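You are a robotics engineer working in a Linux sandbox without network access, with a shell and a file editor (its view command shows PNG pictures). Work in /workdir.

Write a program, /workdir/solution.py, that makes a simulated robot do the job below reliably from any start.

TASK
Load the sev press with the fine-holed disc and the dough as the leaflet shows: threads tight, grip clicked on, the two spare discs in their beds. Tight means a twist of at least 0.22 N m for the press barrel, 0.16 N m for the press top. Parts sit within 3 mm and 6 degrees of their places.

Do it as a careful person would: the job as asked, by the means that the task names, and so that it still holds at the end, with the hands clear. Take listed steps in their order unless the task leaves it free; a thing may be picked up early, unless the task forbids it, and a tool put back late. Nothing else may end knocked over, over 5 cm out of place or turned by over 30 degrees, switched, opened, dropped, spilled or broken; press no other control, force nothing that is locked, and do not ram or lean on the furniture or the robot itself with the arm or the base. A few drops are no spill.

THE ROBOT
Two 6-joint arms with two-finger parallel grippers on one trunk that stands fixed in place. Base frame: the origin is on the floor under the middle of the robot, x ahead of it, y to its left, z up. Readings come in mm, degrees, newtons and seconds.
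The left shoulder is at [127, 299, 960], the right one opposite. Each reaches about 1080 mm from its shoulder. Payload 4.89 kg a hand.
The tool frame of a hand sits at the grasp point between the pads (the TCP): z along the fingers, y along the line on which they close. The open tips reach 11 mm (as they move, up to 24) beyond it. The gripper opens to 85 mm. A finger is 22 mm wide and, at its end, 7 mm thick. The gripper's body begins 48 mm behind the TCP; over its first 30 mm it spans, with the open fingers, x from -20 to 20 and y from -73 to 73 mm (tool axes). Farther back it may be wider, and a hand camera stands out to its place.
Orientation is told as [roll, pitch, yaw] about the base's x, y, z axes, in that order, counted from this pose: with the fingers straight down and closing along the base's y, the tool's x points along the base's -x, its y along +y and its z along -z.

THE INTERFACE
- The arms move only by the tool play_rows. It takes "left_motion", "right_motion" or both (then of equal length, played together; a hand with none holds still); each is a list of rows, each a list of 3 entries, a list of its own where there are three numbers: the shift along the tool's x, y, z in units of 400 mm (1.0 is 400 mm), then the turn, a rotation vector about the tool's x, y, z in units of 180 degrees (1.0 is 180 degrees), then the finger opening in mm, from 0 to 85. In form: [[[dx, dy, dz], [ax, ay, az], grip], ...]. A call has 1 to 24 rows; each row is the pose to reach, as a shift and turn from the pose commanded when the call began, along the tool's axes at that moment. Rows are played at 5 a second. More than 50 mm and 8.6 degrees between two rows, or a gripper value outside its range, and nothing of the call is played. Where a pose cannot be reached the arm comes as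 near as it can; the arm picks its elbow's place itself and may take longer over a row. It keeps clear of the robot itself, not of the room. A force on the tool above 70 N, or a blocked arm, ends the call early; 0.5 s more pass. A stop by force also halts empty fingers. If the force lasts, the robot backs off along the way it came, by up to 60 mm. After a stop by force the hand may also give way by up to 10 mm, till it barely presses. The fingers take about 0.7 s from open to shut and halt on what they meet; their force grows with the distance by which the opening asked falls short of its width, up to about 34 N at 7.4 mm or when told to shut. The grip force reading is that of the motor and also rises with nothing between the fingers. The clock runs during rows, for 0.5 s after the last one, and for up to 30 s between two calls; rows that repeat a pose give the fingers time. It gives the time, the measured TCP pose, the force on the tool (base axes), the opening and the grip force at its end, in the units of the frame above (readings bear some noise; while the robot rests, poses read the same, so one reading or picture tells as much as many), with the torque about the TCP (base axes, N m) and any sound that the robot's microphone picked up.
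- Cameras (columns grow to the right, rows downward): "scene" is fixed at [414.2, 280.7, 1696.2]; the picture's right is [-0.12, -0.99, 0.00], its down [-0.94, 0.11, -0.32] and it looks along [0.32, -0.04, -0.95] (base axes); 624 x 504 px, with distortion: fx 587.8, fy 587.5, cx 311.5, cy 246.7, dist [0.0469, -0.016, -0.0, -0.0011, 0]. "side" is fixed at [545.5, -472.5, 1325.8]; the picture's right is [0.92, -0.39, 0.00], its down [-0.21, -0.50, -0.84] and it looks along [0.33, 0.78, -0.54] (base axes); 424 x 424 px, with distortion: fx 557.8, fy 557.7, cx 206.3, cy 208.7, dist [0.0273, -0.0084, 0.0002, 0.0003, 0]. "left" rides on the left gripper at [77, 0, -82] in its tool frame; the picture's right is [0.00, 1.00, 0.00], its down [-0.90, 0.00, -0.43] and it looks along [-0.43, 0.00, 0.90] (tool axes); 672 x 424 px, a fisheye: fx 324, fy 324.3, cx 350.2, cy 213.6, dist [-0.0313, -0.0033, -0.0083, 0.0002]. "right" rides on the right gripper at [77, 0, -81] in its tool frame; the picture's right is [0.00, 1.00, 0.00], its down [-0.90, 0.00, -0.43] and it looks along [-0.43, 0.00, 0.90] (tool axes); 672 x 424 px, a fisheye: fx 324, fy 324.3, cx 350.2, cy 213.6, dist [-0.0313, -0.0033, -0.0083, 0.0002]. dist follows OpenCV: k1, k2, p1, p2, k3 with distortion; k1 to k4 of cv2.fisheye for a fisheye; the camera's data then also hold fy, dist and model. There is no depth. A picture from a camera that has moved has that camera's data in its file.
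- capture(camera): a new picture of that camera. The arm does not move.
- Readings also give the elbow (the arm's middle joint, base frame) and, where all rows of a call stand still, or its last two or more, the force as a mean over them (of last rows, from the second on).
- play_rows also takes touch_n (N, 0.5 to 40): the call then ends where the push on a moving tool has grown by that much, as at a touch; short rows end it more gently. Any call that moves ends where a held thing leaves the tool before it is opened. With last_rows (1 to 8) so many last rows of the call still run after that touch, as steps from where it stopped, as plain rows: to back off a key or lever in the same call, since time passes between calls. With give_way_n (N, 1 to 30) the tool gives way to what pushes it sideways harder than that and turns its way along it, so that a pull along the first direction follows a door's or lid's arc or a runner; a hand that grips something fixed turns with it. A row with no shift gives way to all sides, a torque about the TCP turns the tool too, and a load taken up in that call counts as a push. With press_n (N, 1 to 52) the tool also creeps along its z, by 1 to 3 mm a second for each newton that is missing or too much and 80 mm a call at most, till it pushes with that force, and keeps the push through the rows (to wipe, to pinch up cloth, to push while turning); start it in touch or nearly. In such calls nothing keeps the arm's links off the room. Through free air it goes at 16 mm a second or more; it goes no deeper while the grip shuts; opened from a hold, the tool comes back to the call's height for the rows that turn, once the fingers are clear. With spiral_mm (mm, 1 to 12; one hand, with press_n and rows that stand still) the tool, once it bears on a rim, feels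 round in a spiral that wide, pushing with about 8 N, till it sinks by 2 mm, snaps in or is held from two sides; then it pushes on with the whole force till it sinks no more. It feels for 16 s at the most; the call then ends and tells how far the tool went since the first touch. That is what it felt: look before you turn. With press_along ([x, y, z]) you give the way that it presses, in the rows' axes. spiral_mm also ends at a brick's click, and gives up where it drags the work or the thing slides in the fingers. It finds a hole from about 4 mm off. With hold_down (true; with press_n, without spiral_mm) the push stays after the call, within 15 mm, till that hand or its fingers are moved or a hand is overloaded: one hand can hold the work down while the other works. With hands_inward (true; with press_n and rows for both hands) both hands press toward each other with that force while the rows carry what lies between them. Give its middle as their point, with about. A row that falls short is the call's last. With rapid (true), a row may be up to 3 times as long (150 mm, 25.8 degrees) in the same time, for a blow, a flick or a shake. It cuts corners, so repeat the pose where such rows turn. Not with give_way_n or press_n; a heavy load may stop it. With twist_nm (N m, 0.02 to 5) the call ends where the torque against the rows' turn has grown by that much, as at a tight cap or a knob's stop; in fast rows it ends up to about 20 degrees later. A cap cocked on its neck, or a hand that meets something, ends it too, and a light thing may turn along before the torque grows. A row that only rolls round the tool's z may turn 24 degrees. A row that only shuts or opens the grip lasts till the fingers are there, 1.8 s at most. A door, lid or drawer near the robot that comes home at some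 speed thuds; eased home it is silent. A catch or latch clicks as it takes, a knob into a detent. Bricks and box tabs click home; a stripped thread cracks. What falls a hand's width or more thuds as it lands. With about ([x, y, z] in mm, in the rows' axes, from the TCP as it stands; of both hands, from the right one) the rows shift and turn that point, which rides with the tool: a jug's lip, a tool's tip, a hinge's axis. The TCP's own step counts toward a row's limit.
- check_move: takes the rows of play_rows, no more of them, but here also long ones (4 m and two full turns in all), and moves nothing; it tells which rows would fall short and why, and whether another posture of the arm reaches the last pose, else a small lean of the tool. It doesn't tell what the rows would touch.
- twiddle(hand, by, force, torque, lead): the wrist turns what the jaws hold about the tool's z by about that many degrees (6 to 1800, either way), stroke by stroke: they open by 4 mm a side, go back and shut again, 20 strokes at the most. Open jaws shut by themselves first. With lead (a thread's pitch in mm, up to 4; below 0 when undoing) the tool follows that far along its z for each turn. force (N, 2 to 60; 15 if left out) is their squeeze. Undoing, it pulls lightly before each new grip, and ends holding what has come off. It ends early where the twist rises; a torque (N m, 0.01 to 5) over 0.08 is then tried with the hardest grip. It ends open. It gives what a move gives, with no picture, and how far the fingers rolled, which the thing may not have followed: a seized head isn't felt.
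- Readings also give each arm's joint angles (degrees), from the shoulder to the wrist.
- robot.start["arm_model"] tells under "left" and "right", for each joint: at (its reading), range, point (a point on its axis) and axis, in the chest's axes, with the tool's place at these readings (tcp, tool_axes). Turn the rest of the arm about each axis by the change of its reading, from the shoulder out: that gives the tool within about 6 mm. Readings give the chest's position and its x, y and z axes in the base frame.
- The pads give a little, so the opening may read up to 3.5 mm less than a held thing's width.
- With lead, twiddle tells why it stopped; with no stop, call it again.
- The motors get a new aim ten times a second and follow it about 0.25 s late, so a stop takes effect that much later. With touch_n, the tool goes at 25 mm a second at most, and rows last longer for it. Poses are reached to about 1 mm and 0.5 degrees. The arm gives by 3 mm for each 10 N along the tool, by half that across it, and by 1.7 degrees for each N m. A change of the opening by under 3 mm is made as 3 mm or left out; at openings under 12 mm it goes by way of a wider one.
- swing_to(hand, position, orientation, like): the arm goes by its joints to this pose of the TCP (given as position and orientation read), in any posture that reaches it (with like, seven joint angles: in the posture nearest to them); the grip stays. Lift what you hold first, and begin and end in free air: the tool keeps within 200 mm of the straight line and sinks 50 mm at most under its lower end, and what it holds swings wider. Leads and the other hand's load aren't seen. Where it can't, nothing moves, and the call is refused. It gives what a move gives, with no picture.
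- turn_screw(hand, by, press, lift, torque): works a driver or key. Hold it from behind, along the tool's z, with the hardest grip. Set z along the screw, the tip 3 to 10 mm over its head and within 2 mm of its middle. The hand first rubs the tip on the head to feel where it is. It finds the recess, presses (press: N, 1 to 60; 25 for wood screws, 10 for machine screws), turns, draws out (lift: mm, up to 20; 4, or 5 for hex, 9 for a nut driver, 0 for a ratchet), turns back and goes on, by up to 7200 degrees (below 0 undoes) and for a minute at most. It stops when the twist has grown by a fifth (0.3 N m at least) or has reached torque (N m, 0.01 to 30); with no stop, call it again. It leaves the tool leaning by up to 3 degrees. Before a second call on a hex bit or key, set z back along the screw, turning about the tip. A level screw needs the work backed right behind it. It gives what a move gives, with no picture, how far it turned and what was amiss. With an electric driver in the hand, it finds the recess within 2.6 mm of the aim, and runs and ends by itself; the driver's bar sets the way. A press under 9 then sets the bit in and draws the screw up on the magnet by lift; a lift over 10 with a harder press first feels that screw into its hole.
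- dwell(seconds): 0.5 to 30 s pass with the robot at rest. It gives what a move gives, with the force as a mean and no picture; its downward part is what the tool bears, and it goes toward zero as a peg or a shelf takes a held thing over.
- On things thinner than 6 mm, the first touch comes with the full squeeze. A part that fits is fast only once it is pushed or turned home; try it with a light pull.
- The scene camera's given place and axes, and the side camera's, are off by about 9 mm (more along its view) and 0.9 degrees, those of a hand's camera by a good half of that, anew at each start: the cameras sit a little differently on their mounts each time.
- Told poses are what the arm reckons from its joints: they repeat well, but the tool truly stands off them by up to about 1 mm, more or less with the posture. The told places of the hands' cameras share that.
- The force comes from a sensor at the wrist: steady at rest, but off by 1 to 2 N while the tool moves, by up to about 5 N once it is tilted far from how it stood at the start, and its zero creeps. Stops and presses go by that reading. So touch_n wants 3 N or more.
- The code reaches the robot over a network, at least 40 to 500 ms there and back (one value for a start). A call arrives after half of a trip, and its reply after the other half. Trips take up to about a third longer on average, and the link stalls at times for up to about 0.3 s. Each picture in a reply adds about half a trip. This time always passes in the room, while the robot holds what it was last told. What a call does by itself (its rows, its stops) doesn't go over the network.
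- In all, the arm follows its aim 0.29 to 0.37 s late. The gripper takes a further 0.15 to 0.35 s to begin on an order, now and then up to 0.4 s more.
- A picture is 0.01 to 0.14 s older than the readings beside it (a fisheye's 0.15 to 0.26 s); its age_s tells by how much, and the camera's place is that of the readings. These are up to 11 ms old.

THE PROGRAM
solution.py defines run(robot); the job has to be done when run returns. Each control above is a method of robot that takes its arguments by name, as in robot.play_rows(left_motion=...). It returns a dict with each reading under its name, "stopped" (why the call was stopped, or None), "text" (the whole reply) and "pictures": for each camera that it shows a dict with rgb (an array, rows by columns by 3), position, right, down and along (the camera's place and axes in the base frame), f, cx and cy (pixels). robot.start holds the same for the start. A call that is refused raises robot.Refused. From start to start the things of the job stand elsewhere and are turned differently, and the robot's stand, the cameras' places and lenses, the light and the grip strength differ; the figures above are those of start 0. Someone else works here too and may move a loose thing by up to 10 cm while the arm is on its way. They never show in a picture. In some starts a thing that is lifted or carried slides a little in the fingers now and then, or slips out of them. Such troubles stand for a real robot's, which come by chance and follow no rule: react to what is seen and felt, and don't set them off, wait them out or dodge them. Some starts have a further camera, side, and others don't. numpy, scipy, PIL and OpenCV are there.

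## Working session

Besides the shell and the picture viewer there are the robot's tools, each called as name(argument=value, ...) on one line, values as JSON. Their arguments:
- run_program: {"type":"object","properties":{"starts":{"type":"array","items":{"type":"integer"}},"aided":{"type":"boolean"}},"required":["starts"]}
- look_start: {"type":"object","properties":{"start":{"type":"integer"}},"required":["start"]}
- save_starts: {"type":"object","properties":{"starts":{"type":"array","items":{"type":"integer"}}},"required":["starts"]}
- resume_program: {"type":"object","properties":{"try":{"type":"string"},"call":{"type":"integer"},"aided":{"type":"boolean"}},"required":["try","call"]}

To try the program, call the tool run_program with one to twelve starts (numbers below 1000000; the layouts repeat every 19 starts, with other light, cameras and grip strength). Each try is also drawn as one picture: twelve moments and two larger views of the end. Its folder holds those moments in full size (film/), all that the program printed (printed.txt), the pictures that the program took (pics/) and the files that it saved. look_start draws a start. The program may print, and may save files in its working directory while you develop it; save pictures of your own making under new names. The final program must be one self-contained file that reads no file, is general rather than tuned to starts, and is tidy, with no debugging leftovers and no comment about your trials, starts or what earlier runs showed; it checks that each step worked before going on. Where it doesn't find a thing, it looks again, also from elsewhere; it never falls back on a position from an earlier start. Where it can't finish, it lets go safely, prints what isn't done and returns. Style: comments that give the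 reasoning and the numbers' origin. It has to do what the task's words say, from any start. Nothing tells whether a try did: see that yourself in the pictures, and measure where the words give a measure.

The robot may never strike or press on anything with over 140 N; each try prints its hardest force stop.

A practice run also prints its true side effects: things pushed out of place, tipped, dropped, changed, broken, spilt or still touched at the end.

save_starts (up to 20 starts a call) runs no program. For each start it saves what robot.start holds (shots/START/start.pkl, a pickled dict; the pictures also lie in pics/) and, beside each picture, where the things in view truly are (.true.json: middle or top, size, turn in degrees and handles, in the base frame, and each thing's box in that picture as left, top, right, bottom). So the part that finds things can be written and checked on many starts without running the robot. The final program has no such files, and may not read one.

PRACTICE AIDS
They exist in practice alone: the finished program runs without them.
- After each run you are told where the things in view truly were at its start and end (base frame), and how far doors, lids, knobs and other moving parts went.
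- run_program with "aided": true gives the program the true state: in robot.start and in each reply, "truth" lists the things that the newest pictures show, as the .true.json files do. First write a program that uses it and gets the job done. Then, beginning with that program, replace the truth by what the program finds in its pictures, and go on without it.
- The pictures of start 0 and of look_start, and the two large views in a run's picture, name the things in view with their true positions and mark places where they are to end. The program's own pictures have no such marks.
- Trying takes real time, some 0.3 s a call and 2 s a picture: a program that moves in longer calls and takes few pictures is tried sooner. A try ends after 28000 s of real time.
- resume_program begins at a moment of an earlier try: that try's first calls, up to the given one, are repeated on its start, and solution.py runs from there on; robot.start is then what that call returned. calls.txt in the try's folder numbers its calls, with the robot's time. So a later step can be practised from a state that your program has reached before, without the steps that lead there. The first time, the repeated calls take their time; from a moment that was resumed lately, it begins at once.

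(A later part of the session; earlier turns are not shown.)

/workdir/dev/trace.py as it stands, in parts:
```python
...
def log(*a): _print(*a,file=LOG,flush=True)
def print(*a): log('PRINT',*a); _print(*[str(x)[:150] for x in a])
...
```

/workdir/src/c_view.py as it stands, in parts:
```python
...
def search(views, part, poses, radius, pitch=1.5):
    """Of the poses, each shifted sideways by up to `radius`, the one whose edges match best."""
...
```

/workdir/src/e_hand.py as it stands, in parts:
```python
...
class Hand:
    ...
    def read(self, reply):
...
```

```bash
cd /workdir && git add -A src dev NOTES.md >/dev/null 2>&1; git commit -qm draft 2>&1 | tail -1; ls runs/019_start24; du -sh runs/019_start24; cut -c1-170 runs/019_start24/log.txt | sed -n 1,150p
```

```text
bash: line 131: git: command not found
D.pkl
calls.txt
film
film.png
log.txt
pics
printed.txt
solution.py
52M	runs/019_start24
[1] run<run [ 606.3  477.  1065.3] [-0.1  0.   0. ] F [-0.1 -0.2 -0.7] T 0.01 w 85.2 0.1  
===== finding the stand t=0
[2] travel<overview [ 700.   400.1 1039.9] [-0.1  0.1  0. ] F [ 0.4 -0.5  0.1] T 0.0 w 85.2 0.0  
[3] look<overview [ 700.   400.2 1040. ] [-0.1  0.1  0. ] F [ 0.4 -0.4  0. ] T 0.0 w 85.2 0.1  
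[4] capture #0 look<overview
[5] travel<overview [ 699.4  100.1 1039.2] [0.  0.1 0. ] F [ 0.5  0.1 -0.6] T 0.01 w 85.2 0.1  
[6] look<overview [ 699.4  100.3 1039.2] [0.  0.1 0. ] F [ 0.3  0.2 -0.5] T 0.01 w 85.2 0.1  
[7] capture #1 look<overview
[8] travel<overview [ 870.1  130.1 1039.9] [  0.1 -10.    0. ] F [-0.1  0.2 -0.9] T 0.0 w 85.2 0.2  
[9] look<overview [ 870.  130. 1040.] [  0.1 -10.    0. ] F [-0.3  0.5 -0.9] T -0.01 w 85.2 0.1  
[10] capture #2 look<overview
[11] travel<overview [ 880.5  400.  1040.3] [ 0.  -5.2 -0.2] F [ 0.5 -0.1 -0.6] T 0.0 w 85.2 0.0  
[12] look<overview [ 880.6  399.9 1040.3] [ 0.  -5.2 -0.2] F [ 0.6 -0.3 -0.6] T 0.02 w 85.2 0.1  
[13] capture #3 look<overview
   > find_stand [4] -> <[867.2 240.  740. ] y-99.9 t0.0> 1.0s
[14] travel<overview [867.5 256.6 940.3] [ 0.2 -0.2 90.3] F [0.  0.  0.3] T 0.01 w 85.2 0.0  
[15] look<overview [867.5 256.6 940.5] [ 0.2 -0.2 90.3] F [-0.2 -0.2  0.8] T 0.01 w 85.2 0.0  
[16] capture #4 look<overview
[17] travel<overview [827.2 240.3 939.5] [  0.  -20.2   0. ] F [ 0.9  1.3 -2.6] T -0.07 w 85.2 0.1  
[18] look<overview [827.2 240.2 939.5] [ -0.1 -20.2   0. ] F [ 0.8  1.1 -1.9] T -0.05 w 85.2 0.0  
[19] capture #5 look<overview
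[20] travel<overview [867.  223.  940.2] [ -0.2  -0.2 -89.9] F [ 0.   0.1 -0.1] T 0.01 w 85.2 0.1  
[21] look<overview [867.  223.1 940.4] [ -0.2  -0.2 -89.8] F [-0.2  0.2 -0.3] T 0.0 w 85.2 0.0  
[22] capture #6 look<overview
   > fit [7] stand <[867.2 240.  740. ] y-99.9 t0.0> (10 8 6 4 3 2) -> (<[863.7 232.  736.6] y-100.2 t0.0> 0.86) 0.1s
   > update  [4] [10] -> None 8.0s
         stand <[863.7 232.  736.6] y-100.2 t0.0>
         dough <[971.6 154.1 736.6] y-0.0 t0.0>
         top <[820.2 402.7 736.6] y-0.0 t0.0>
         grip <[811.6  40.5 736.6] y-0.0 t0.0>
         fine-holed disc <[749.4 188.9 756.6] y-0.0 t0.0>
         star disc <[748.7 111.  756.6] y-30.0 t0.0>
         slotted disc <[750.  266.9 756.6] y89.0 t0.0>
         plunger <[925.1 430.6 736.6] y-0.0 t0.0>
         barrel <[722.3 461.2 736.6] y-0.0 t0.0>
         ring <[726.5 373.3 736.6] y21.7 t0.0>
[23] travel<look_at [864.  232.2 819.5] [  0.2   0.1 -90.3] F [ 0.3 -0.5  0.2] T 0.02 w 85.2 0.0  
[24] look<look_at [863.9 232.2 819.4] [  0.2   0.1 -90.3] F [-0.2 -0.3  0.3] T 0.03 w 85.2 0.1  
[25] capture #7 look<look_at
[26] travel<look_at [864.  232.1 819.6] [ 0.1 -0.1  0. ] F [ 0.1  0.5 -0.4] T 0.02 w 85.2 0.1  
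[27] look<look_at [864.  232.1 819.5] [ 0.1 -0.1  0. ] F [-0.2  0.5 -0.3] T 0.02 w 85.2 0.0  
[28] capture #8 look<look_at
[29] travel<look_at [863.9 232.  819.6] [-0.1  0.2 89.9] F [ 0.5 -0.3 -0.8] T 0.01 w 85.2 0.0  
[30] look<look_at [863.8 232.  819.6] [-0.1  0.2 89.9] F [ 0.1 -0.1 -0.8] T 0.01 w 85.2 0.1  
[31] capture #9 look<look_at
   > fit [6] stand <[863.7 232.  736.6] y-100.2 t0.0> (6 4 3 2 2 2) -> (<[863.  231.5 738.3] y-100.3 t0.0> 0.96) 0.1s
   > calibrate  -> None 9.7s
   mount [-8.66, -3.58, -8.32, -0.25, 0.04, 0.56, -0.71, 0.8, 0.11]
===== star disc into its bed t=59
   > plan  star disc [31] [6] 30 [1] -> (G(0,0,0) <[861.9 225.6 768.3] y-40.3 t0.0>) 0.0s
[32] travel<take [748.2 110.8 801.5] [0.1 0.2 0.3] F [ 0.2 -0.6 -0.9] T 0.01 w 85.2 0.1  
[33] look<take [748.2 110.8 801.4] [0.2 0.1 0.3] F [ 0.2  0.  -0.2] T 0.01 w 85.2 0.0  
[34] capture #10 look<take
   > locate [1] star disc <[748.7 111.  758.3] y-30.0 t0.0> -> (<[748.2 110.8 758.3] y-30.0 t0.0> 1.00) 0.0s
   > read_disc  <[748.2 110.8 758.3] y-30.0 t0.0> -> (star disc <[748.2 110.8 758.3] y-31.0 t0.0> 0.88) 0.1s
[35] take<fetch [748.2 110.8 801.4] [ 0.2  0.1 -0.2] F [ 0.5 -0.1  0.1] T 0.01 w 63.2 0.1  
[36] take<fetch [748.9 110.5 781.3] [-0.5  0.2 -0.2] F [-0.5 -0.2 -0.4] T 0.02 w 63.2 0.1  
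[37] settle<take [748.1 110.9 777.5] [0.3 0.1 0.4] F [ 0.  -0.6 -0.4] T 0.01 w 63.2 0.1  
[38] open_to<grip [748.1 110.9 777.6] [0.2 0.1 0.4] F [ 0.1 -0.5 -0.1] T 0.01 w 48.8 30.0  
[39] take<fetch [748.3 111.1 789.7] [0.3 0.1 0.4] F [ 0.6 -0.1 -0.7] T 0.0 w 48.8 30.5  
[40] travel<carry [861.8 225.2 812.8] [ 0.2 -0.2 -9. ] F [-0.4 -0.4 -1.4] T -0.01 w 48.8 30.5  
[41] look<carry [861.8 225.1 812.8] [ 0.2 -0.2 -9. ] F [ 0.2 -0.4 -1.2] T 0.0 w 48.8 29.7  
[42] capture #11 look<carry
      TRUE star disc [862.0, 226.0, 796.0] -100.0 0 [795.0, 798.0]
   > check_hold   -> (<[862.  225.1 793.5] y-40.4 t0.3> <[861.6 225.2 793.7] y-40.4 t0.5> 1.00) 0.0s
[43] settle<lay_disc [861.3 225.4 791.8] [ 0.2 -0.3 -9. ] F [-0.1 -0.1 -0.5] T 0.01 w 48.8 30.3  
[44] settle<lay_disc [862.  225.9 791.6] [ 0.1 -0.2 -9. ] F [-0.2  0.  -0.4] T 0.01 w 48.8 30.5  
[45] settle<lay_disc [861.4 225.1 791.5] [ 0.2 -0.3 -9. ] F [-0.1 -0.1  0. ] T 0.02 w 48.8 30.3  
[46] settle<lay_disc [862.1 226.1 791.6] [ 0.1 -0.2 -9. ] F [ 0.   0.1 -0.1] T 0.02 w 48.8 30.4  
[47] settle<lay_disc [861.4 225.4 791.3] [ 0.2 -0.3 -9. ] F [ 0.1 -0.2 -0.5] T 0.02 w 48.8 30.4  
[48] settle<lay_disc [861.4 225.4 791.3] [ 0.2 -0.2 -9. ] F [ 0.  -0.2 -0.5] T 0.02 w 48.8 30.9  
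[49] lower_to<lay_disc [861.7 225.2 788.8] [ 0.1  0.  -9. ] F [ 0.2 -0.1  0.6] T 0.02 w 48.8 30.2  touch
[50] settle<lay_disc [862.2 225.9 789.4] [ 0.2  0.  -9. ] F [ 0.  -0.6 -0.8] T 0.01 w 48.8 30.5  
[51] settle<lay_disc [861.5 225.2 789.5] [ 0.2  0.  -9. ] F [ 0.1 -0.5 -0.4] T 0.0 w 48.8 30.1  
[52] settle<lay_disc [861.5 225.2 789.5] [ 0.2  0.  -9. ] F [ 0.1 -0.6 -0.5] T 0.01 w 48.8 30.1  
[53] settle<lay_disc [861.4 226.7 789.5] [ 0.2  0.  -9. ] F [-0.2 -0.4 -0.8] T 0.01 w 48.8 30.3  
[54] settle<lay_disc [862.1 224.7 790. ] [ 0.2  0.  -9. ] F [ 0.4 -0.2 -0.9] T 0.0 w 48.8 29.8  
[55] settle<lay_disc [861.9 226.3 789.7] [ 0.2  0.  -9. ] F [-0.1  0.4 -0.8] T 0.0 w 48.8 29.9  
[56] open_to<release [861.9 226.3 789.8] [ 0.2  0.  -9. ] F [ 0.1  0.5 -0.8] T 0.01 w 56.4 0.0  
[57] travel<look_at [862.  225.5 816.8] [  0.    0.2 -60. ] F [ 0.1 -0.3 -0.6] T 0.01 w 85.2 0.0  
[58] look<look_at [862.  225.5 816.8] [  0.    0.2 -60. ] F [ 0.3 -0.5 -0.6] T 0.0 w 85.2 0.0  
[59] capture #12 look<look_at
      TRUE star disc [863.0, 227.0, 765.0] -100.0 0 [764.0, 766.0]
[60] travel<look_at [861.8 225.4 817.5] [ 0.3  0.3 59.9] F [ 0.1 -0.2 -0.5] T 0.02 w 85.2 0.0  
[61] look<look_at [861.8 225.4 817.5] [ 0.3  0.3 59.8] F [-0.1 -0.1 -0.6] T 0.01 w 85.2 0.0  
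[62] capture #13 look<look_at
   > fit [2] star disc <[861.9 225.6 762.3] y-100.3 t0.0> -> (<[862.2 226.3 762.3] y-100.3 t0.0> 0.99) 0.0s
===== slotted disc into its bed t=101
   > plan  slotted disc [31] [2] 30 [1] -> (G(70,0,0) <[850.8 164.6 768.3] y79.7 t0.0>) 0.1s
[63] travel<take [749.8 266.5 800.5] [-0.4 -0.2 70. ] F [ 0.2 -0.3 -0.1] T 0.02 w 85.2 0.1  
[64] look<take [749.9 266.4 800.6] [-0.4 -0.2 70. ] F [ 0.3 -0.7 -0.3] T 0.02 w 85.2 0.1  
[65] capture #14 look<take
   > locate [1] slotted disc <[750.  266.9 758.3] y89.0 t0.0> -> (<[749.3 266.1 758.3] y89.0 t0.0> 0.81) 0.0s
   > read_disc  <[749.3 266.1 758.3] y89.0 t0.0> -> (slotted disc <[749.3 266.1 758.3] y89.0 t0.0> 0.77) 0.1s
[66] take<fetch [749.4 265.8 800.5] [ 0.2  0.  70.5] F [ 0.1 -0.1 -0.4] T 0.02 w 63.2 0.0  
[67] take<fetch [749.6 266.6 781.6] [ 0.2  0.  70. ] F [ 0.2 -0.4 -0.3] T 0.0 w 63.2 0.2  
[68] settle<take [748.6 266.2 777.5] [-0.2  0.3 69.9] F [ 0.1 -0.3 -0.4] T 0.02 w 63.2 0.1  
[69] settle<take [750.  266.  777.3] [-0.2  0.3 69.9] F [ 0.3 -0.3 -1. ] T 0.01 w 63.2 0.1  
[70] settle<take [749.2 266.8 777.1] [-0.2  0.3 70. ] F [ 0.  -0.2 -1.2] T 0.02 w 63.2 0.1  
[71] settle<take [749.2 265.5 778.2] [-0.2  0.3 69.9] F [-0.4 -0.3 -0.9] T 0.02 w 63.2 0.1  
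[72] settle<take [749.9 266.  776.9] [-0.2  0.3 70. ] F [ 0.6 -0.8 -0.7] T 0.01 w 63.2 0.1  
[73] settle<take [748.5 266.1 778.3] [-0.2  0.3 69.9] F [ 0.3 -0.4 -0.9] T 0.0 w 63.2 0.1  
[74] open_to<grip [748.5 266.1 778.3] [-0.3  0.3 69.9] F [ 0.  -0.1 -0.7] T 0.0 w 48.8 30.3  
[75] take<fetch [748.5 266.2 790. ] [-0.2  0.3 70. ] F [ 0.4 -0.6 -1.3] T 0.0 w 48.8 30.4  
[76] travel<carry [849.8 164.2 812.5] [-0.2  0.3 60.3] F [-0.2  0.4 -1.1] T 0.02 w 48.8 30.2  
[77] look<carry [849.8 164.3 812.6] [-0.2  0.2 60.3] F [-0.1 -0.2 -1.4] T 0.02 w 48.8 30.5  
[78] capture #15 look<carry
      TRUE slotted disc [851.0, 166.0, 796.0] -100.0 0 [795.0, 797.0]
   > check_hold   -> (<[850.  164.6 792.6] y79.4 t0.1> <[850.6 165.4 791.9] y79.4 t3.2> 0.85) 0.0s
[79] settle<lay_disc [850.9 164.  791.2] [-0.2  0.3 60.3] F [-0.2 -0.2 -0.8] T 0.01 w 48.8 30.2  
[80] settle<lay_disc [850.9 164.  792.4] [-0.2  0.2 60.3] F [ 0.  -0.1 -0.9] T 0.02 w 48.8 30.4  
[81] settle<lay_disc [850.5 164.8 791.2] [-0.2  0.2 60.3] F [ 0.  -0.5 -0.8] T 0.03 w 48.8 30.3  
[82] settle<lay_disc [850.9 163.9 791. ] [-0.2  0.2 60.3] F [ 0.3 -0.8 -0.8] T 0.01 w 48.8 30.5  
[83] settle<lay_disc [850.2 164.9 791.9] [-0.2  0.2 60.3] F [ 0.2 -0.7 -0.8] T 0.0 w 48.8 29.9  
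[84] settle<lay_disc [851.1 164.1 791.6] [-0.2  0.2 60.3] F [ 0.4 -0.2 -1.1] T 0.01 w 48.8 30.2  
[85] lower_to<lay_disc [850.8 164.1 788.6] [-0.1  0.2 60.3] F [-0.3 -0.5  0.3] T 0.02 w 48.8 30.4  touch
[86] settle<lay_disc [850.9 164.2 789.7] [-0.6  0.4 60.8] F [ 0.  -0.7 -1.3] T 0.01 w 48.8 30.7  
[87] settle<lay_disc [850.2 164.8 789.6] [-0.6  0.4 60.8] F [-0.2 -0.4 -1.5] T 0.01 w 48.8 30.2  
[88] settle<lay_disc [850.8 164.4 788.7] [-0.5  0.4 60.8] F [-0.4 -0.6 -0.6] T -0.01 w 48.8 29.5  
[89] settle<lay_disc [850.1 163.7 789.8] [-0.6  0.4 60.8] F [ 0.1 -0.3 -1. ] T -0.01 w 48.8 29.7  
[90] settle<lay_disc [850.  164.9 789.5] [-0.6  0.4 60.8] F [ 0.2 -0.5 -1. ] T 0.0 w 48.8 30.9  
[91] settle<lay_disc [850.5 164.6 788.8] [-0.6  0.4 60.8] F [ 0.4  0.3 -0.4] T 0.0 w 48.8 30.2  
[92] open_to<release [850.5 164.7 788.8] [-0.6  0.4 60.8] F [ 0.4  0.3 -0.6] T 0.02 w 55.6 0.0  
[93] travel<look_at [851.  164.4 817.3] [-0.2 -0.3 60.2] F [ 0.4 -0.3 -1. ] T 0.01 w 85.2 0.0  
[94] look<look_at [851.  164.4 817.3] [-0.2 -0.3 60.3] F [ 0.4 -0.3 -1.1] T 0.0 w 85.2 0.2  
[95] capture #16 look<look_at
      TRUE slotted disc [850.0, 167.0, 767.0] -100.0 5 [763.0, 771.0]
[96] travel<look_at [851.  164.5 817.2] [ -0.5   0.  -60.3] F [ 0.1 -0.5 -0.9] T 0.0 w 85.2 0.1  
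[97] look<look_at [851.  164.5 817.3] [ -0.5   0.  -60.3] F [ 0.1 -0.2 -0.2] T 0.0 w 85.2 0.2  
[98] capture #17 look<look_at
   > fit [2] slotted disc <[850.8 164.6 762.3] y-100.3 t0.0> -> (<[850.7 165.9 762.3] y-100.3 t0.0> 0.66) 0.0s
===== ring into the stand t=146
   > plan  ring [124] [6] 35 [1] -> (G(80,0,0) <[874.1 292.5 759.3] y19.7 t0.0>) 0.1s
[99] travel<take [726.3 373.6 797.7] [-0.4 -0.3 80.2] F [ 0.1 -0.4 -0.6] T 0.01 w 85.2 0.0  
[100] look<take [726.3 373.5 797.6] [-0.4 -0.3 80.2] F [-0.1 -0.3 -0.5] T 0.01 w 85.2 0.1  
[101] capture #18 look<take
   > locate [1] ring <[726.5 373.3 738.3] y21.7 t0.0> -> (<[726.3 372.8 738.3] y21.9 t0.0> 0.98) 0.0s
[102] take<fetch [725.7 372.7 797.5] [ 0.3 -0.2 79.7] F [-0.6 -0.5 -0.5] T 0.0 w 70.4 0.1  
[103] take<fetch [727.  372.5 772.3] [ 0.   0.2 80.2] F [ 0.5 -0.5 -0.3] T 0.01 w 70.4 0.1  
[104] settle<take [726.1 373.5 768.9] [ 0.   0.2 80.2] F [ 0.2 -0.1 -0.1] T 0.0 w 70.4 0.0  
[105] settle<take [726.4 371.7 768.6] [ 0.   0.1 80.2] F [ 0.  -0.1 -0.3] T 0.01 w 70.4 0.2  
[106] settle<take [726.5 373.6 768.4] [ 0.   0.2 80.2] F [ 0.1 -0.3 -0.2] T 0.0 w 70.4 0.0  
[107] settle<take [725.5 372.9 768.5] [ 0.   0.1 80.2] F [-0.8 -0.2 -0.1] T 0.01 w 70.4 0.1  
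[108] settle<take [726.3 372.1 768.8] [ 0.   0.1 80.2] F [-0.5 -0.3 -1. ] T 0.0 w 70.4 0.1  
[109] settle<take [727.2 372.7 767.6] [ 0.   0.2 80.2] F [-0.5 -0.4 -0.6] T 0.01 w 70.4 0.1  
[110] open_to<grip [727.1 372.7 767.7] [ 0.   0.1 79.7] F [-0.3 -0.2  0. ] T 0.01 w 56.4 26.8  
[111] take<fetch [726.9 372.7 779.8] [ 0.   0.2 79.7] F [-0.4 -0.3 -2. ] T 0.01 w 56.4 26.3  
[112] travel<carry [873.6 293.6 818.7] [-0.2 -0.1 77.8] F [-0.1 -0.4 -1.6] T 0.01 w 56.4 26.1  
[113] look<carry [873.5 293.7 819.1] [-0.2 -0.1 77.8] F [ 0.  -0.5 -1.9] T 0.01 w 56.4 26.3  
[114] capture #19 look<carry
```

View /workdir/runs/019_start20/film.png

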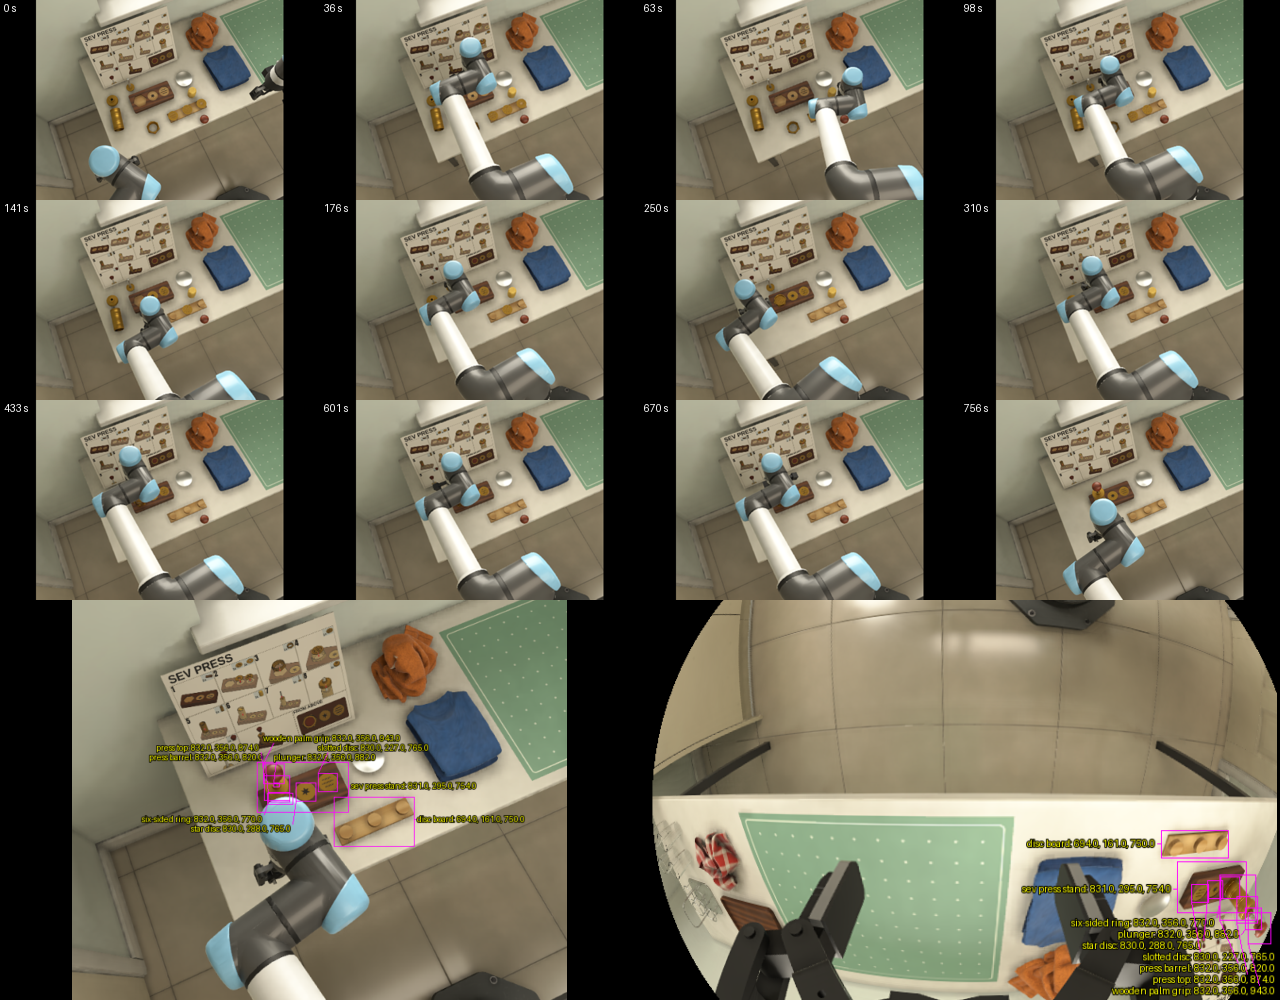

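```bash
cd /workdir && cat > dev/lg.py <<'E'
import sys,re,glob
# usage: lg.py run [first step regex] [last step regex]
L=open(glob.glob(f'/workdir/runs/{sys.argv[1]}/log.txt')[0]).read().split('\n')
a=sys.argv[2] if len(sys.argv)>2 else ''; b=sys.argv[3] if len(sys.argv)>3 else a
on=not a; seen=False; out=[]
for l in L:
    if l.startswith('====='):
        if a and seen and not re.search(b,l): break
        if a and re.search(a,l): on=True
        if on and a and re.search(b,l): seen=True
    if not on or re.match(r'\[\d+\] look<',l): continue
    l=re.sub(r' +',' ',l).replace('[ ','[').replace(' ]',']').replace('<fetch','').replace(' 0.0s','')
    l=re.sub(r'capture (#\d+).*',r'\1',l)
    m=re.match(r'\[\d+\] (settle|tighten|travel<look_at|travel<overview)',l)
    if m and m.group(1).startswith('travel') and 'STOP' not in l and 'HEARD' not in l: continue
    if m and out and re.match(r'\[\d+\] '+m.group(1),out[-1]) and 'HEARD' not in out[-1]: l+=' +'+'+'*out[-1].count('+'); out.pop()
    out.append(l[:200])
print('\n'.join(out))
E
python3 dev/lg.py 019_start24 "ring into the stand" "plunger down"
```

```text
===== ring into the stand t=146
 > plan ring [124] [6] 35 [1] -> (G(80,0,0) <[874.1 292.5 759.3] y19.7 t0.0>) 0.1s
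[99] travel<take [726.3 373.6 797.7] [-0.4 -0.3 80.2] F [0.1 -0.4 -0.6] T 0.01 w 85.2 0.0 
[101] #18
 > locate [1] ring <[726.5 373.3 738.3] y21.7 t0.0> -> (<[726.3 372.8 738.3] y21.9 t0.0> 0.98)
[102] take [725.7 372.7 797.5] [0.3 -0.2 79.7] F [-0.6 -0.5 -0.5] T 0.0 w 70.4 0.1 
[103] take [727. 372.5 772.3] [0. 0.2 80.2] F [0.5 -0.5 -0.3] T 0.01 w 70.4 0.1 
[109] settle<take [727.2 372.7 767.6] [0. 0.2 80.2] F [-0.5 -0.4 -0.6] T 0.01 w 70.4 0.1  +++++
[110] open_to<grip [727.1 372.7 767.7] [0. 0.1 79.7] F [-0.3 -0.2 0.] T 0.01 w 56.4 26.8 
[111] take [726.9 372.7 779.8] [0. 0.2 79.7] F [-0.4 -0.3 -2.] T 0.01 w 56.4 26.3 
[112] travel<carry [873.6 293.6 818.7] [-0.2 -0.1 77.8] F [-0.1 -0.4 -1.6] T 0.01 w 56.4 26.1 
[114] #19
 TRUE six-sided ring [874.0, 294.0, 800.0] -40.0 0 [791.0, 810.0]
 > check_hold -> (<[873.6 293.7 789.7] y20.0 t0.3> <[873.6 293.9 788.5] y20.0 t1.0> 0.87)
[120] settle<insert [873.8 292.1 798.4] [0.1 0.3 77.3] F [0. -0.4 -1.5] T 0.03 w 56.4 26.2  +++++
[121] lower_to<insert [874.1 292.1 788.7] [0.1 0.3 77.3] F [0.2 -0.2 -0.3] T 0.02 w 56.4 26.5 touch
 > insert <[874.1 292.6 788.7] y77.5 t179.9> 7.00 -> True
[122] open_to<release [874.1 292.1 788.7] [0.1 0.3 77.3] F [0. -0.4 -0.6] T 0.01 w 66.8 0.1 
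[125] #20
 TRUE six-sided ring [874.0, 293.0, 770.0] -41.0 0 [761.0, 779.0]
[128] #21
 > fit [2] ring <[874.1 292.5 759.3] y-100.3 t0.0> -> (<[874. 291.6 759.3] y-100.8 t0.0> 0.71)
===== fine-holed disc into the ring t=190
 > plan fine-holed disc [31] [18] 30 [2] -> (G(10,0,0) <[874. 291.6 779.7] y39.2 t0.0>) 0.1s
[129] travel<take [748.9 188.6 800.7] [0.2 -0.2 9.8] F [0.1 -0.8 -0.4] T 0.02 w 85.2 0.0 
[131] #22
 > locate [1] fine-holed disc <[749.4 188.9 758.3] y-0.0 t0.0> -> (<[749.2 188.8 758.3] y-0.0 t0.0> 1.00)
 > read_disc <[749.2 188.8 758.3] y-0.0 t0.0> -> (fine-holed disc <[749.2 188.8 758.3] y29.0 t0.0> 0.85) 0.1s
[132] take [749.2 189.3 800.3] [-0.1 0.2 10.3] F [-0.2 -0.6 -0.2] T 0.02 w 63.2 0.0 
[133] take [749.4 189. 781.3] [0.2 -0.2 9.8] F [0.1 -0.8 -0.5] T 0.02 w 63.2 0.1 
[139] settle<take [749.1 189.3 777.5] [-0.5 0. 9.8] F [0. 0. -0.6] T 0.01 w 63.2 0.1  +++++
[140] open_to<grip [749.1 189.3 777.6] [-0.5 0. 9.8] F [0.1 -0.6 -0.1] T 0.01 w 48.0 27.5 
[141] take [749.6 188.8 788.9] [-0.5 0. 9.8] F [0.2 0.1 -1.4] T -0.01 w 48.0 27.5 
[142] travel<carry [873.3 292. 824.3] [-0.1 -0.3 20.1] F [0.2 -0.9 -1.1] T 0.01 w 48.0 27.3 
[144] #23
 TRUE fine-holed disc [874.0, 293.0, 809.0] -80.0 1 [807.0, 810.0]
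 > check_hold -> (<[873.5 291.9 805.2] y39.3 t0.6> <[873.7 291.8 805.4] y39.3 t0.5> 0.99)
[150] settle<lay_disc [874.1 291.2 802.6] [-0.3 0.1 20.1] F [0. -0.6 -0.7] T 0.02 w 48.0 27.4  +++++
[151] lower_to<lay_disc [874.2 291.4 799.7] [-0.3 0.1 20.1] F [0.7 -0.9 0.2] T 0.01 w 48.0 27.0 touch
[157] settle<lay_disc [874.1 291.8 800.8] [-0.9 0.4 20.1] F [0.4 -0.5 -0.8] T 0.01 w 48.0 27.2  +++++
[158] open_to<release [874.1 292. 800.7] [-1. 0.4 20.1] F [0.6 -0.6 0.1] T 0.02 w 54.8 0.1 
[161] #24
 TRUE fine-holed disc [874.0, 293.0, 766.0] -73.0 0 [765.0, 767.0]
[164] #25
===== barrel into the ring t=236
 > plan barrel [124] [18] 35 [2] -> (G(0,0,0) <[874. 291.6 771.1] y-0.8 t0.0>) 0.1s
[165] travel<take [721.7 460.5 883.3] [0.1 -0.3 -0.1] F [0.5 -1.2 -0.9] T 0.0 w 84.8 0.0 
[167] #26
 > locate [1] barrel <[722.3 461.2 738.3] y-0.0 t0.0> -> (<[722.6 461.1 738.3] y-0.0 t0.0> 0.92)
[168] take [722.4 461.3 883.5] [0.1 0.4 0.4] F [0. -1.2 -0.8] T 0.01 w 64.0 0.0 
[169] take [723. 461.5 838.] [-0.3 0.2 -0.1] F [-0.1 -0.9 -0.3] T 0.01 w 64.0 0.0 
[175] settle<take [722.3 460.8 834.8] [0. -0.2 -0.1] F [0.5 -0.8 -0.4] T 0.02 w 64.0 0.1  +++++
[176] open_to<grip [722.3 460.8 834.7] [0.1 -0.2 -0.1] F [-0.3 -0.3 -0.4] T 0.0 w 49.2 25.5 
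[177] take [721.9 460.6 846.5] [0. -0.2 -0.1] F [0.2 -0.2 -3.3] T 0.0 w 49.2 25.6 
[178] travel<carry [874. 291.3 897.8] [0.2 -0.5 -1.1] F [-0.3 -0.6 -3.4] T 0.0 w 49.2 25.6 
[180] #27
 TRUE press barrel [875.0, 292.0, 856.0] 165.0 0 [803.0, 908.0]
 > check_hold -> (<[874.8 291.7 801.5] y-0.9 t0.3> <[874.1 291.7 801.7] y-0.9 t0.1> 0.90)
[186] settle<insert [874.2 291.8 877.5] [-0.1 -0.1 -1.] F [0. -0.6 -3.2] T 0.01 w 49.2 24.9  +++++
[187] lower_to<insert [874.4 291.6 868.1] [-0.1 -0.1 -1.] F [0. -0.8 -3.6] T 0.01 w 49.2 25.7 touch
 > insert <[873.7 291.6 867.5] y-0.9 t179.8> 6.60 -> True
[188] open_to<release [874.4 291.6 868.1] [-0.1 -0.1 -1.] F [0.3 -1.4 -0.6] T 0.01 w 64.0 0.1 
===== barrel screwed tight t=270
[189] travel<screw_on [874.4 291.8 908.4] [0. -0.3 150.1] F [0.2 -0.9 -1.1] T 0.01 w 64.0 0.0 
[190] travel<screw_on [874.3 290.7 868.3] [-0.2 0. 150.] F [0.2 -0.5 -1.1] T 0.02 w 64.0 0.0 
[191] screw_on<screw_barrel [874.9 291.4 868.] [-0.2 0. 150.] F [0.3 -0.9 -1.] T 0.02 w 64.0 0.1 
[197] settle<screw_on [874.3 291.1 867.7] [0.3 -0.1 150.] F [0.4 -0.9 -0.9] T 0.01 w 64.0 0.0  +++++
[198] open_to<grip [874.4 291.3 867.7] [0.3 -0.1 150.] F [1.1 0.1 -1.] T 0.02 w 49.6 28.1 
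[199] screw_on<screw_barrel [874.1 291.5 866.5] [0. -0.2 7.3] F [-0.8 -0.1 4.8] T 0.04 w 49.6 27.8 
[200] screw_on<screw_barrel [874.4 291.7 866.] [0.4 0.2 -99.9] F [-1.4 1.9 4.1] T 0.05 w 49.6 27.9 
[201] open_to<screw_on [874.4 291.8 866.] [0.4 0.1 -100.] F [0.2 -0.9 -1.1] T 0.02 w 64.0 0.0 
[202] screw_on<screw_barrel [874.4 290.6 862.2] [0.2 -0.2 87.4] F [0.7 -0.3 -1.3] T 0.01 w 64.0 0.1 
[203] screw_on<screw_barrel [874.7 291.2 866.] [0.1 0.2 150.2] F [-0.1 -0.7 -1.3] T 0.0 w 64.0 0.1 
[204] settle<screw_on [874.7 291.2 865.9] [0.1 0.2 150.1] F [0.2 -0.7 -0.7] T 0.01 w 64.0 0.0 
[205] open_to<grip [874.8 291.3 866.1] [0. -0.2 149.7] F [0.1 -0.3 -1.] T -0.01 w 49.2 26.6 
[206] screw_on<screw_barrel [874.3 291.6 865.3] [-0.1 -0.1 7.3] F [-0.6 -0.8 4.4] T 0.05 w 49.2 26.3 
[207] screw_on<screw_barrel [875.1 292.1 864.6] [0. -0.1 -100.3] F [-0.9 2. 4.7] T 0.05 w 49.2 27.1 
[208] open_to<screw_on [875. 292.3 864.6] [0.1 -0.2 -100.4] F [-0.3 -0.4 -1.5] T 0.01 w 63.6 0.0 
[209] screw_on<screw_barrel [875. 290.4 862.1] [0.1 -0.2 87.1] F [0.2 -0.8 -0.7] T 0.02 w 63.6 0.1 
[210] screw_on<screw_barrel [874.5 290.9 864.5] [-0.1 0. 150.] F [0.2 -1.4 -1.1] T 0.01 w 63.6 0.0 
[216] settle<screw_on [874.7 291.7 864.4] [-0.1 0. 149.9] F [-0.2 -0.8 -0.6] T 0.02 w 63.6 0.0  +++++
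[217] open_to<grip [874.7 291.8 864.5] [0. 0. 149.9] F [0.7 -0.2 -0.5] T 0.02 w 49.2 25.1 
[218] screw_on<screw_barrel [874.6 292. 863.3] [-0.2 -0.2 7.2] F [-1.3 -0.4 4.5] T 0.06 w 48.8 24.7 
[219] screw_on<screw_barrel [875.1 292. 862.7] [-0.1 0. -99.9] F [1.1 0.1 4.5] T 0.05 w 48.8 24.6 
[220] open_to<screw_on [875.1 292.1 862.7] [-0.1 -0.1 -100.] F [-0.1 -1.4 -0.3] T 0.02 w 63.6 0.0 
[221] screw_on<screw_barrel [874.6 290.8 859.1] [0.2 -0.1 87.6] F [-0.2 -0.7 -1.] T 0.02 w 63.6 0.1 
[222] screw_on<screw_barrel [874.9 291.3 863.] [-0.3 0. 149.9] F [-0.2 -0.5 -0.8] T 0.01 w 63.6 0.0 
[228] settle<screw_on [874.9 291.4 863.2] [0.3 0.4 149.8] F [0.1 -1.5 -1.3] T 0.0 w 63.6 0.0  +++++
[229] open_to<grip [874.8 291.7 863.4] [0.3 0.3 149.8] F [-0.3 -0.4 -0.9] T 0.02 w 49.2 25.4 
[230] screw_on<screw_barrel [874.8 291.2 861.8] [0.4 0.2 7.1] F [-0.2 0. 4.1] T 0.05 w 49.2 30.4 
[231] screw_on<screw_barrel [874.7 291.7 861.4] [0. 0.2 -100.1] F [-0.3 0.1 4.3] T 0.05 w 48.8 29.8 
[232] open_to<screw_on [874.7 291.8 861.4] [0. 0.2 -100.1] F [0.1 -0.5 -1.] T 0.02 w 63.6 0.1 
[233] screw_on<screw_barrel [874.8 291.6 858.] [-0.1 0. 87.5] F [0. -1. -0.5] T 0.01 w 63.6 0.1 
[234] screw_on<screw_barrel [873.8 291. 861.3] [0. -0.1 150.] F [0.6 -0.4 -1.] T 0.0 w 63.6 0.0 
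[240] settle<screw_on [874. 291.3 860.6] [0. -0.1 149.9] F [0.1 -1.1 -0.6] T 0.01 w 63.6 0.0  +++++
[241] open_to<grip [874. 291.5 860.8] [0. -0.1 150.] F [0.2 0.2 -0.2] T 0.02 w 49.2 26.0 
[242] screw_on<screw_barrel [873.9 292.4 859.9] [-0.4 -0.4 60.] F [0. -1.3 -0.5] T -0.01 w 49.2 24.8 STOP stopped in row 17 (left hand): the torque grew by the amount asked; the commanded pose is now 
[244] tighten<screw_on [874.7 292.5 859.8] [-0.5 -0.5 53.6] F [1.5 0.4 -0.7] T 0.59 w 49.2 25.2  +
[245] open_to<screw_on [874.5 292.2 859.8] [-0.5 -0.5 52.6] F [-0.5 -1.2 -0.9] T 0.02 w 64.0 0.1 
 > screw_on barrel <[874.6 291.3 771.7] y-0.0 t0.0> 0.50 -> 7.90 0.2s
[248] #28
 TRUE press barrel [875.0, 293.0, 820.0] 156.0 0 [767.0, 872.0]
[251] #29
 > fit [2] barrel <[874. 291.6 765.1] y-100.8 t0.0> -> (<[874.5 292.2 765.1] y-100.8 t0.0> 0.84)
===== dough into the barrel t=405
 > plan dough [124] [18] 51 [3] -> (G(-20,10,0) <[874.5 292.2 839.1] y19.2 t0.0>) 0.2s
[252] travel<take [969.4 154.4 839.5] [0. -10.3 -20.1] F [0.3 -0.3 -1.8] T 0.02 w 84.8 0.1 
[254] #30
 TRUE potato dough roll [974.0, 212.0, 770.0] 112.0 0 [740.0, 800.0]
 > locate [1] dough <[971.6 154.1 738.3] y-0.0 t0.0> -> (<[969.1 146.5 738.3] y-0.0 t0.0> 0.14)
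PRINT dough into the barrel: the dough is not where it was
[255] open_to<release [969.5 154.4 839.3] [0. -10.4 -20.1] F [0.1 0. -1.5] T 0.01 w 84.8 0.0 
[259] #31
[262] #32
[265] #33
[268] #34
 > update [4] [4] -> None 3.9s
 stand <[863. 231.5 738.3] y-100.3 t0.0>
 star disc <[862.2 226.3 762.3] y-100.3 t0.0>
 slotted disc <[850.7 165.9 762.3] y-100.3 t0.0>
 ring <[874.5 292.2 759.3] y-100.8 t0.0>
 fine-holed disc <[874. 291.6 762.7] y-100.8 t0.0>
 barrel <[874.5 292.2 765.1] y-100.8 t0.0>
 grip <[811. 40.5 738.3] y-0.0 t0.0>
 top <[820.2 402.6 738.3] y-0.0 t0.0>
 dough <[973. 210.9 738.3] y-0.0 t0.0>
 plunger <[925.3 430.3 738.3] y-0.0 t0.0>
 > plan dough [124] [18] 51 [3] -> (G(0,10,0) <[874.5 292.2 839.1] y-0.8 t0.0>) 0.1s
[269] travel<take [970.2 210.7 840.1] [0. -9.9 0.1] F [0.1 0.5 -1.7] T -0.01 w 84.8 0.1 
[271] #35
 > locate [1] dough <[973. 210.9 738.3] y-0.0 t0.0> -> (<[972.9 211.3 738.3] y-0.0 t0.0> 0.94)
[272] take [971.5 210.6 840.] [0. -9.9 0.1] F [0.1 -0.2 -1.2] T 0.02 w 56.8 0.1 
[273] take [970.6 211.7 805.4] [0. -9.9 0.1] F [0.2 0.1 -0.9] T 0.02 w 56.8 0.1 
[279] settle<take [970.4 211.7 801.4] [-0.1 -9.9 0.1] F [0.3 -0.1 -1.6] T 0.02 w 56.8 0.0  +++++
[280] open_to<grip [970.4 211.6 801.5] [-0.1 -9.9 0.1] F [0.3 0.1 -1.4] T 0.0 w 39.2 1.0 
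[281] open_to<grip [970.4 211.7 802.] [-0.1 -9.9 0.1] F [0.9 0.2 -0.6] T 0.01 w 34.4 2.5 
[282] open_to<grip [970.4 211.7 801.8] [-0.1 -9.9 0.2] F [-0.1 0.4 -2.2] T 0.01 w 37.6 0.8 
[283] open_to<grip [970.5 211.8 802.2] [-0.1 -10. 0.2] F [0.6 -0.2 1.1] T 0.03 w 33.6 4.6 
[284] take [970.3 211.8 813.4] [-0.1 -9.9 0.2] F [0.5 -0.1 -2.9] T 0.03 w 33.6 4.0 
[285] travel<carry [871.9 292.2 953.7] [-0.3 -10.2 -0.8] F [0.5 0.2 -2.2] T 0.01 w 33.6 3.9 
[287] #36
 TRUE potato dough roll [875.0, 293.0, 921.0] 109.0 0 [891.0, 951.0]
 > check_hold -> (<[874.5 291.8 889.7] y-1.0 t0.3> <[874.5 291.6 889.4] y-1.0 t2.8> 0.49)
[291] settle<insert [871.9 292.3 936.5] [-0.3 -10.2 -0.8] F [0.7 0.2 -2.4] T 0.02 w 33.6 3.7  +++
[292] lower_to<insert [871.8 291.9 912.9] [0.1 -9.9 -0.9] F [0.2 0.2 -2.5] T 0.02 w 33.6 3.9 
[293] lower_to<insert [872.4 291.9 900.5] [-0.3 -10.2 -0.8] F [0.4 -0.5 -2.] T 0.04 w 33.6 3.9 
 > insert <[872.1 292.3 903.] y-0.6 t170.0> 31 -> False
[294] open_to<release [872.4 292. 900.5] [-0.3 -10.2 -0.8] F [0.7 -0.5 -1.4] T 0.04 w 50.4 0.2 
[297] #37
 TRUE potato dough roll [876.0, 293.0, 797.0] 92.0 0 [767.0, 827.0]
[300] #38
 > fit [2] barrel <[874.5 292.2 765.1] y-100.8 t0.0> -> (<[874.5 292.1 765.1] y-100.8 t0.0> 0.75)
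===== plunger into the barrel t=490
 > plan plunger [124] [18] 22 [3] -> (G(0,0,0) <[874.5 292.1 868.1] y-0.8 t0.0>) 0.1s
[301] travel<take [925.4 430.4 889.9] [-0.2 -0.1 0.2] F [0.5 -1. -0.2] T 0.03 w 85.2 0.1 
[303] #39
 > locate [1] plunger <[925.3 430.3 738.3] y-0.0 t0.0> -> (<[924.9 430.3 738.3] y-0.0 t0.0> 0.87)
[304] take [925.4 430.4 890.] [-0.2 -0.1 -0.2] F [0.4 -0.9 0.] T 0.03 w 35.6 0.1 
[305] take [924.8 430.8 852.] [0.5 0. -0.2] F [0.7 -1.1 -0.2] T 0.02 w 35.6 0.1 
[311] settle<take [924.1 430.6 848.3] [-0.2 0. 0.3] F [0.8 -1.2 -0.3] T 0.02 w 35.6 0.0  +++++
[312] open_to<grip [924.1 430.5 848.3] [-0.2 0. 0.3] F [0.7 -0.8 -0.9] T 0.01 w 12.0 23.7 
[313] take [924.7 431.1 859.7] [-0.2 0. 0.3] F [0.9 -0.2 -2.6] T 0.01 w 12.0 23.9 
[314] travel<carry [873.3 292.1 1000.6] [-0.2 0.1 -0.6] F [0.8 -0.3 -2.4] T 0.01 w 12.0 24.1 
[316] #40
 TRUE plunger [874.0, 293.0, 947.0] 20.0 0 [892.0, 1002.0]
 > check_hold -> (<[874. 292.1 890.5] y-0.9 t0.1> <[875.6 291.9 888.6] y-0.9 t0.1> 0.87)
[322] settle<insert [873.3 292.5 984.] [-0.2 0.1 -0.6] F [0.9 -1.6 -2.3] T 0.02 w 12.0 23.5  +++++
[323] lower_to<insert [873.6 292.5 978.5] [-0.2 0. -0.6] F [1.4 -1. -1.2] T 0.04 w 12.0 23.7 touch
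 > insert <[873.7 292.2 978.1] y-0.5 t179.8> 2.40 -> True
[324] lower_to<load_plunger [873.6 292.4 937.7] [-0.2 -0.1 -0.6] F [0.3 -0.6 4.8] T 0.03 w 11.6 23.3 
[325] open_to<release [873.6 292.4 937.7] [-0.2 0. -0.6] F [0.4 -1. -1.] T 0.03 w 40.0 0.0 
===== plunger down on the dough t=527
[326] travel<feel_top [873.8 291.9 987.4] [-0.2 -0.1 -0.1] F [0.2 -0.7 -1.4] T 0.01 w 40.0 0.1 
[327] open_to<feel_top [874.3 292.3 987.4] [-0.2 -0.1 -0.1] F [0. -1.1 -0.7] T 0.01 w 0.0 23.8 
[328] settle<feel_top [874.3 292.3 979.8] [0.2 0.2 0.4] F [0.7 -0.8 -0.9] T 0.01 w 0.0 24.0 
[329] feel_top<seat_plunger [874.4 292.6 962.5] [0.2 0.1 -0.1] F [0.1 -1.3 0.1] T 0.02 w 0.0 24.1 touch
 > feel_top [874.5 292.1 935.1] -> 938.11
[330] lower_to<seat_plunger [874.7 292.5 961.7] [0.2 0. -0.1] F [0.3 -1.1 5.] T 0.02 w 0.0 21.5 
[331] lower_to<seat_plunger [875.2 292.7 959.3] [0.2 -0.2 -0.1] F [0.3 -1. 6.3] T 0.02 w 0.0 21.2 
[332] seat_plunger<run [874.7 292.4 975.5] [0.2 -0.1 -0.1] F [0.4 -0.6 -1.3] T 0.01 w 0.0 24.1 
[335] #41
 TRUE plunger [875.0, 293.0, 881.0] 20.0 0 [826.0, 936.0]
[338] #42
 > fit [2] barrel <[874.5 292.1 765.1] y-100.8 t0.0> -> (<[874.6 292.4 765.1] y-100.8 t0.0> 0.77)
```

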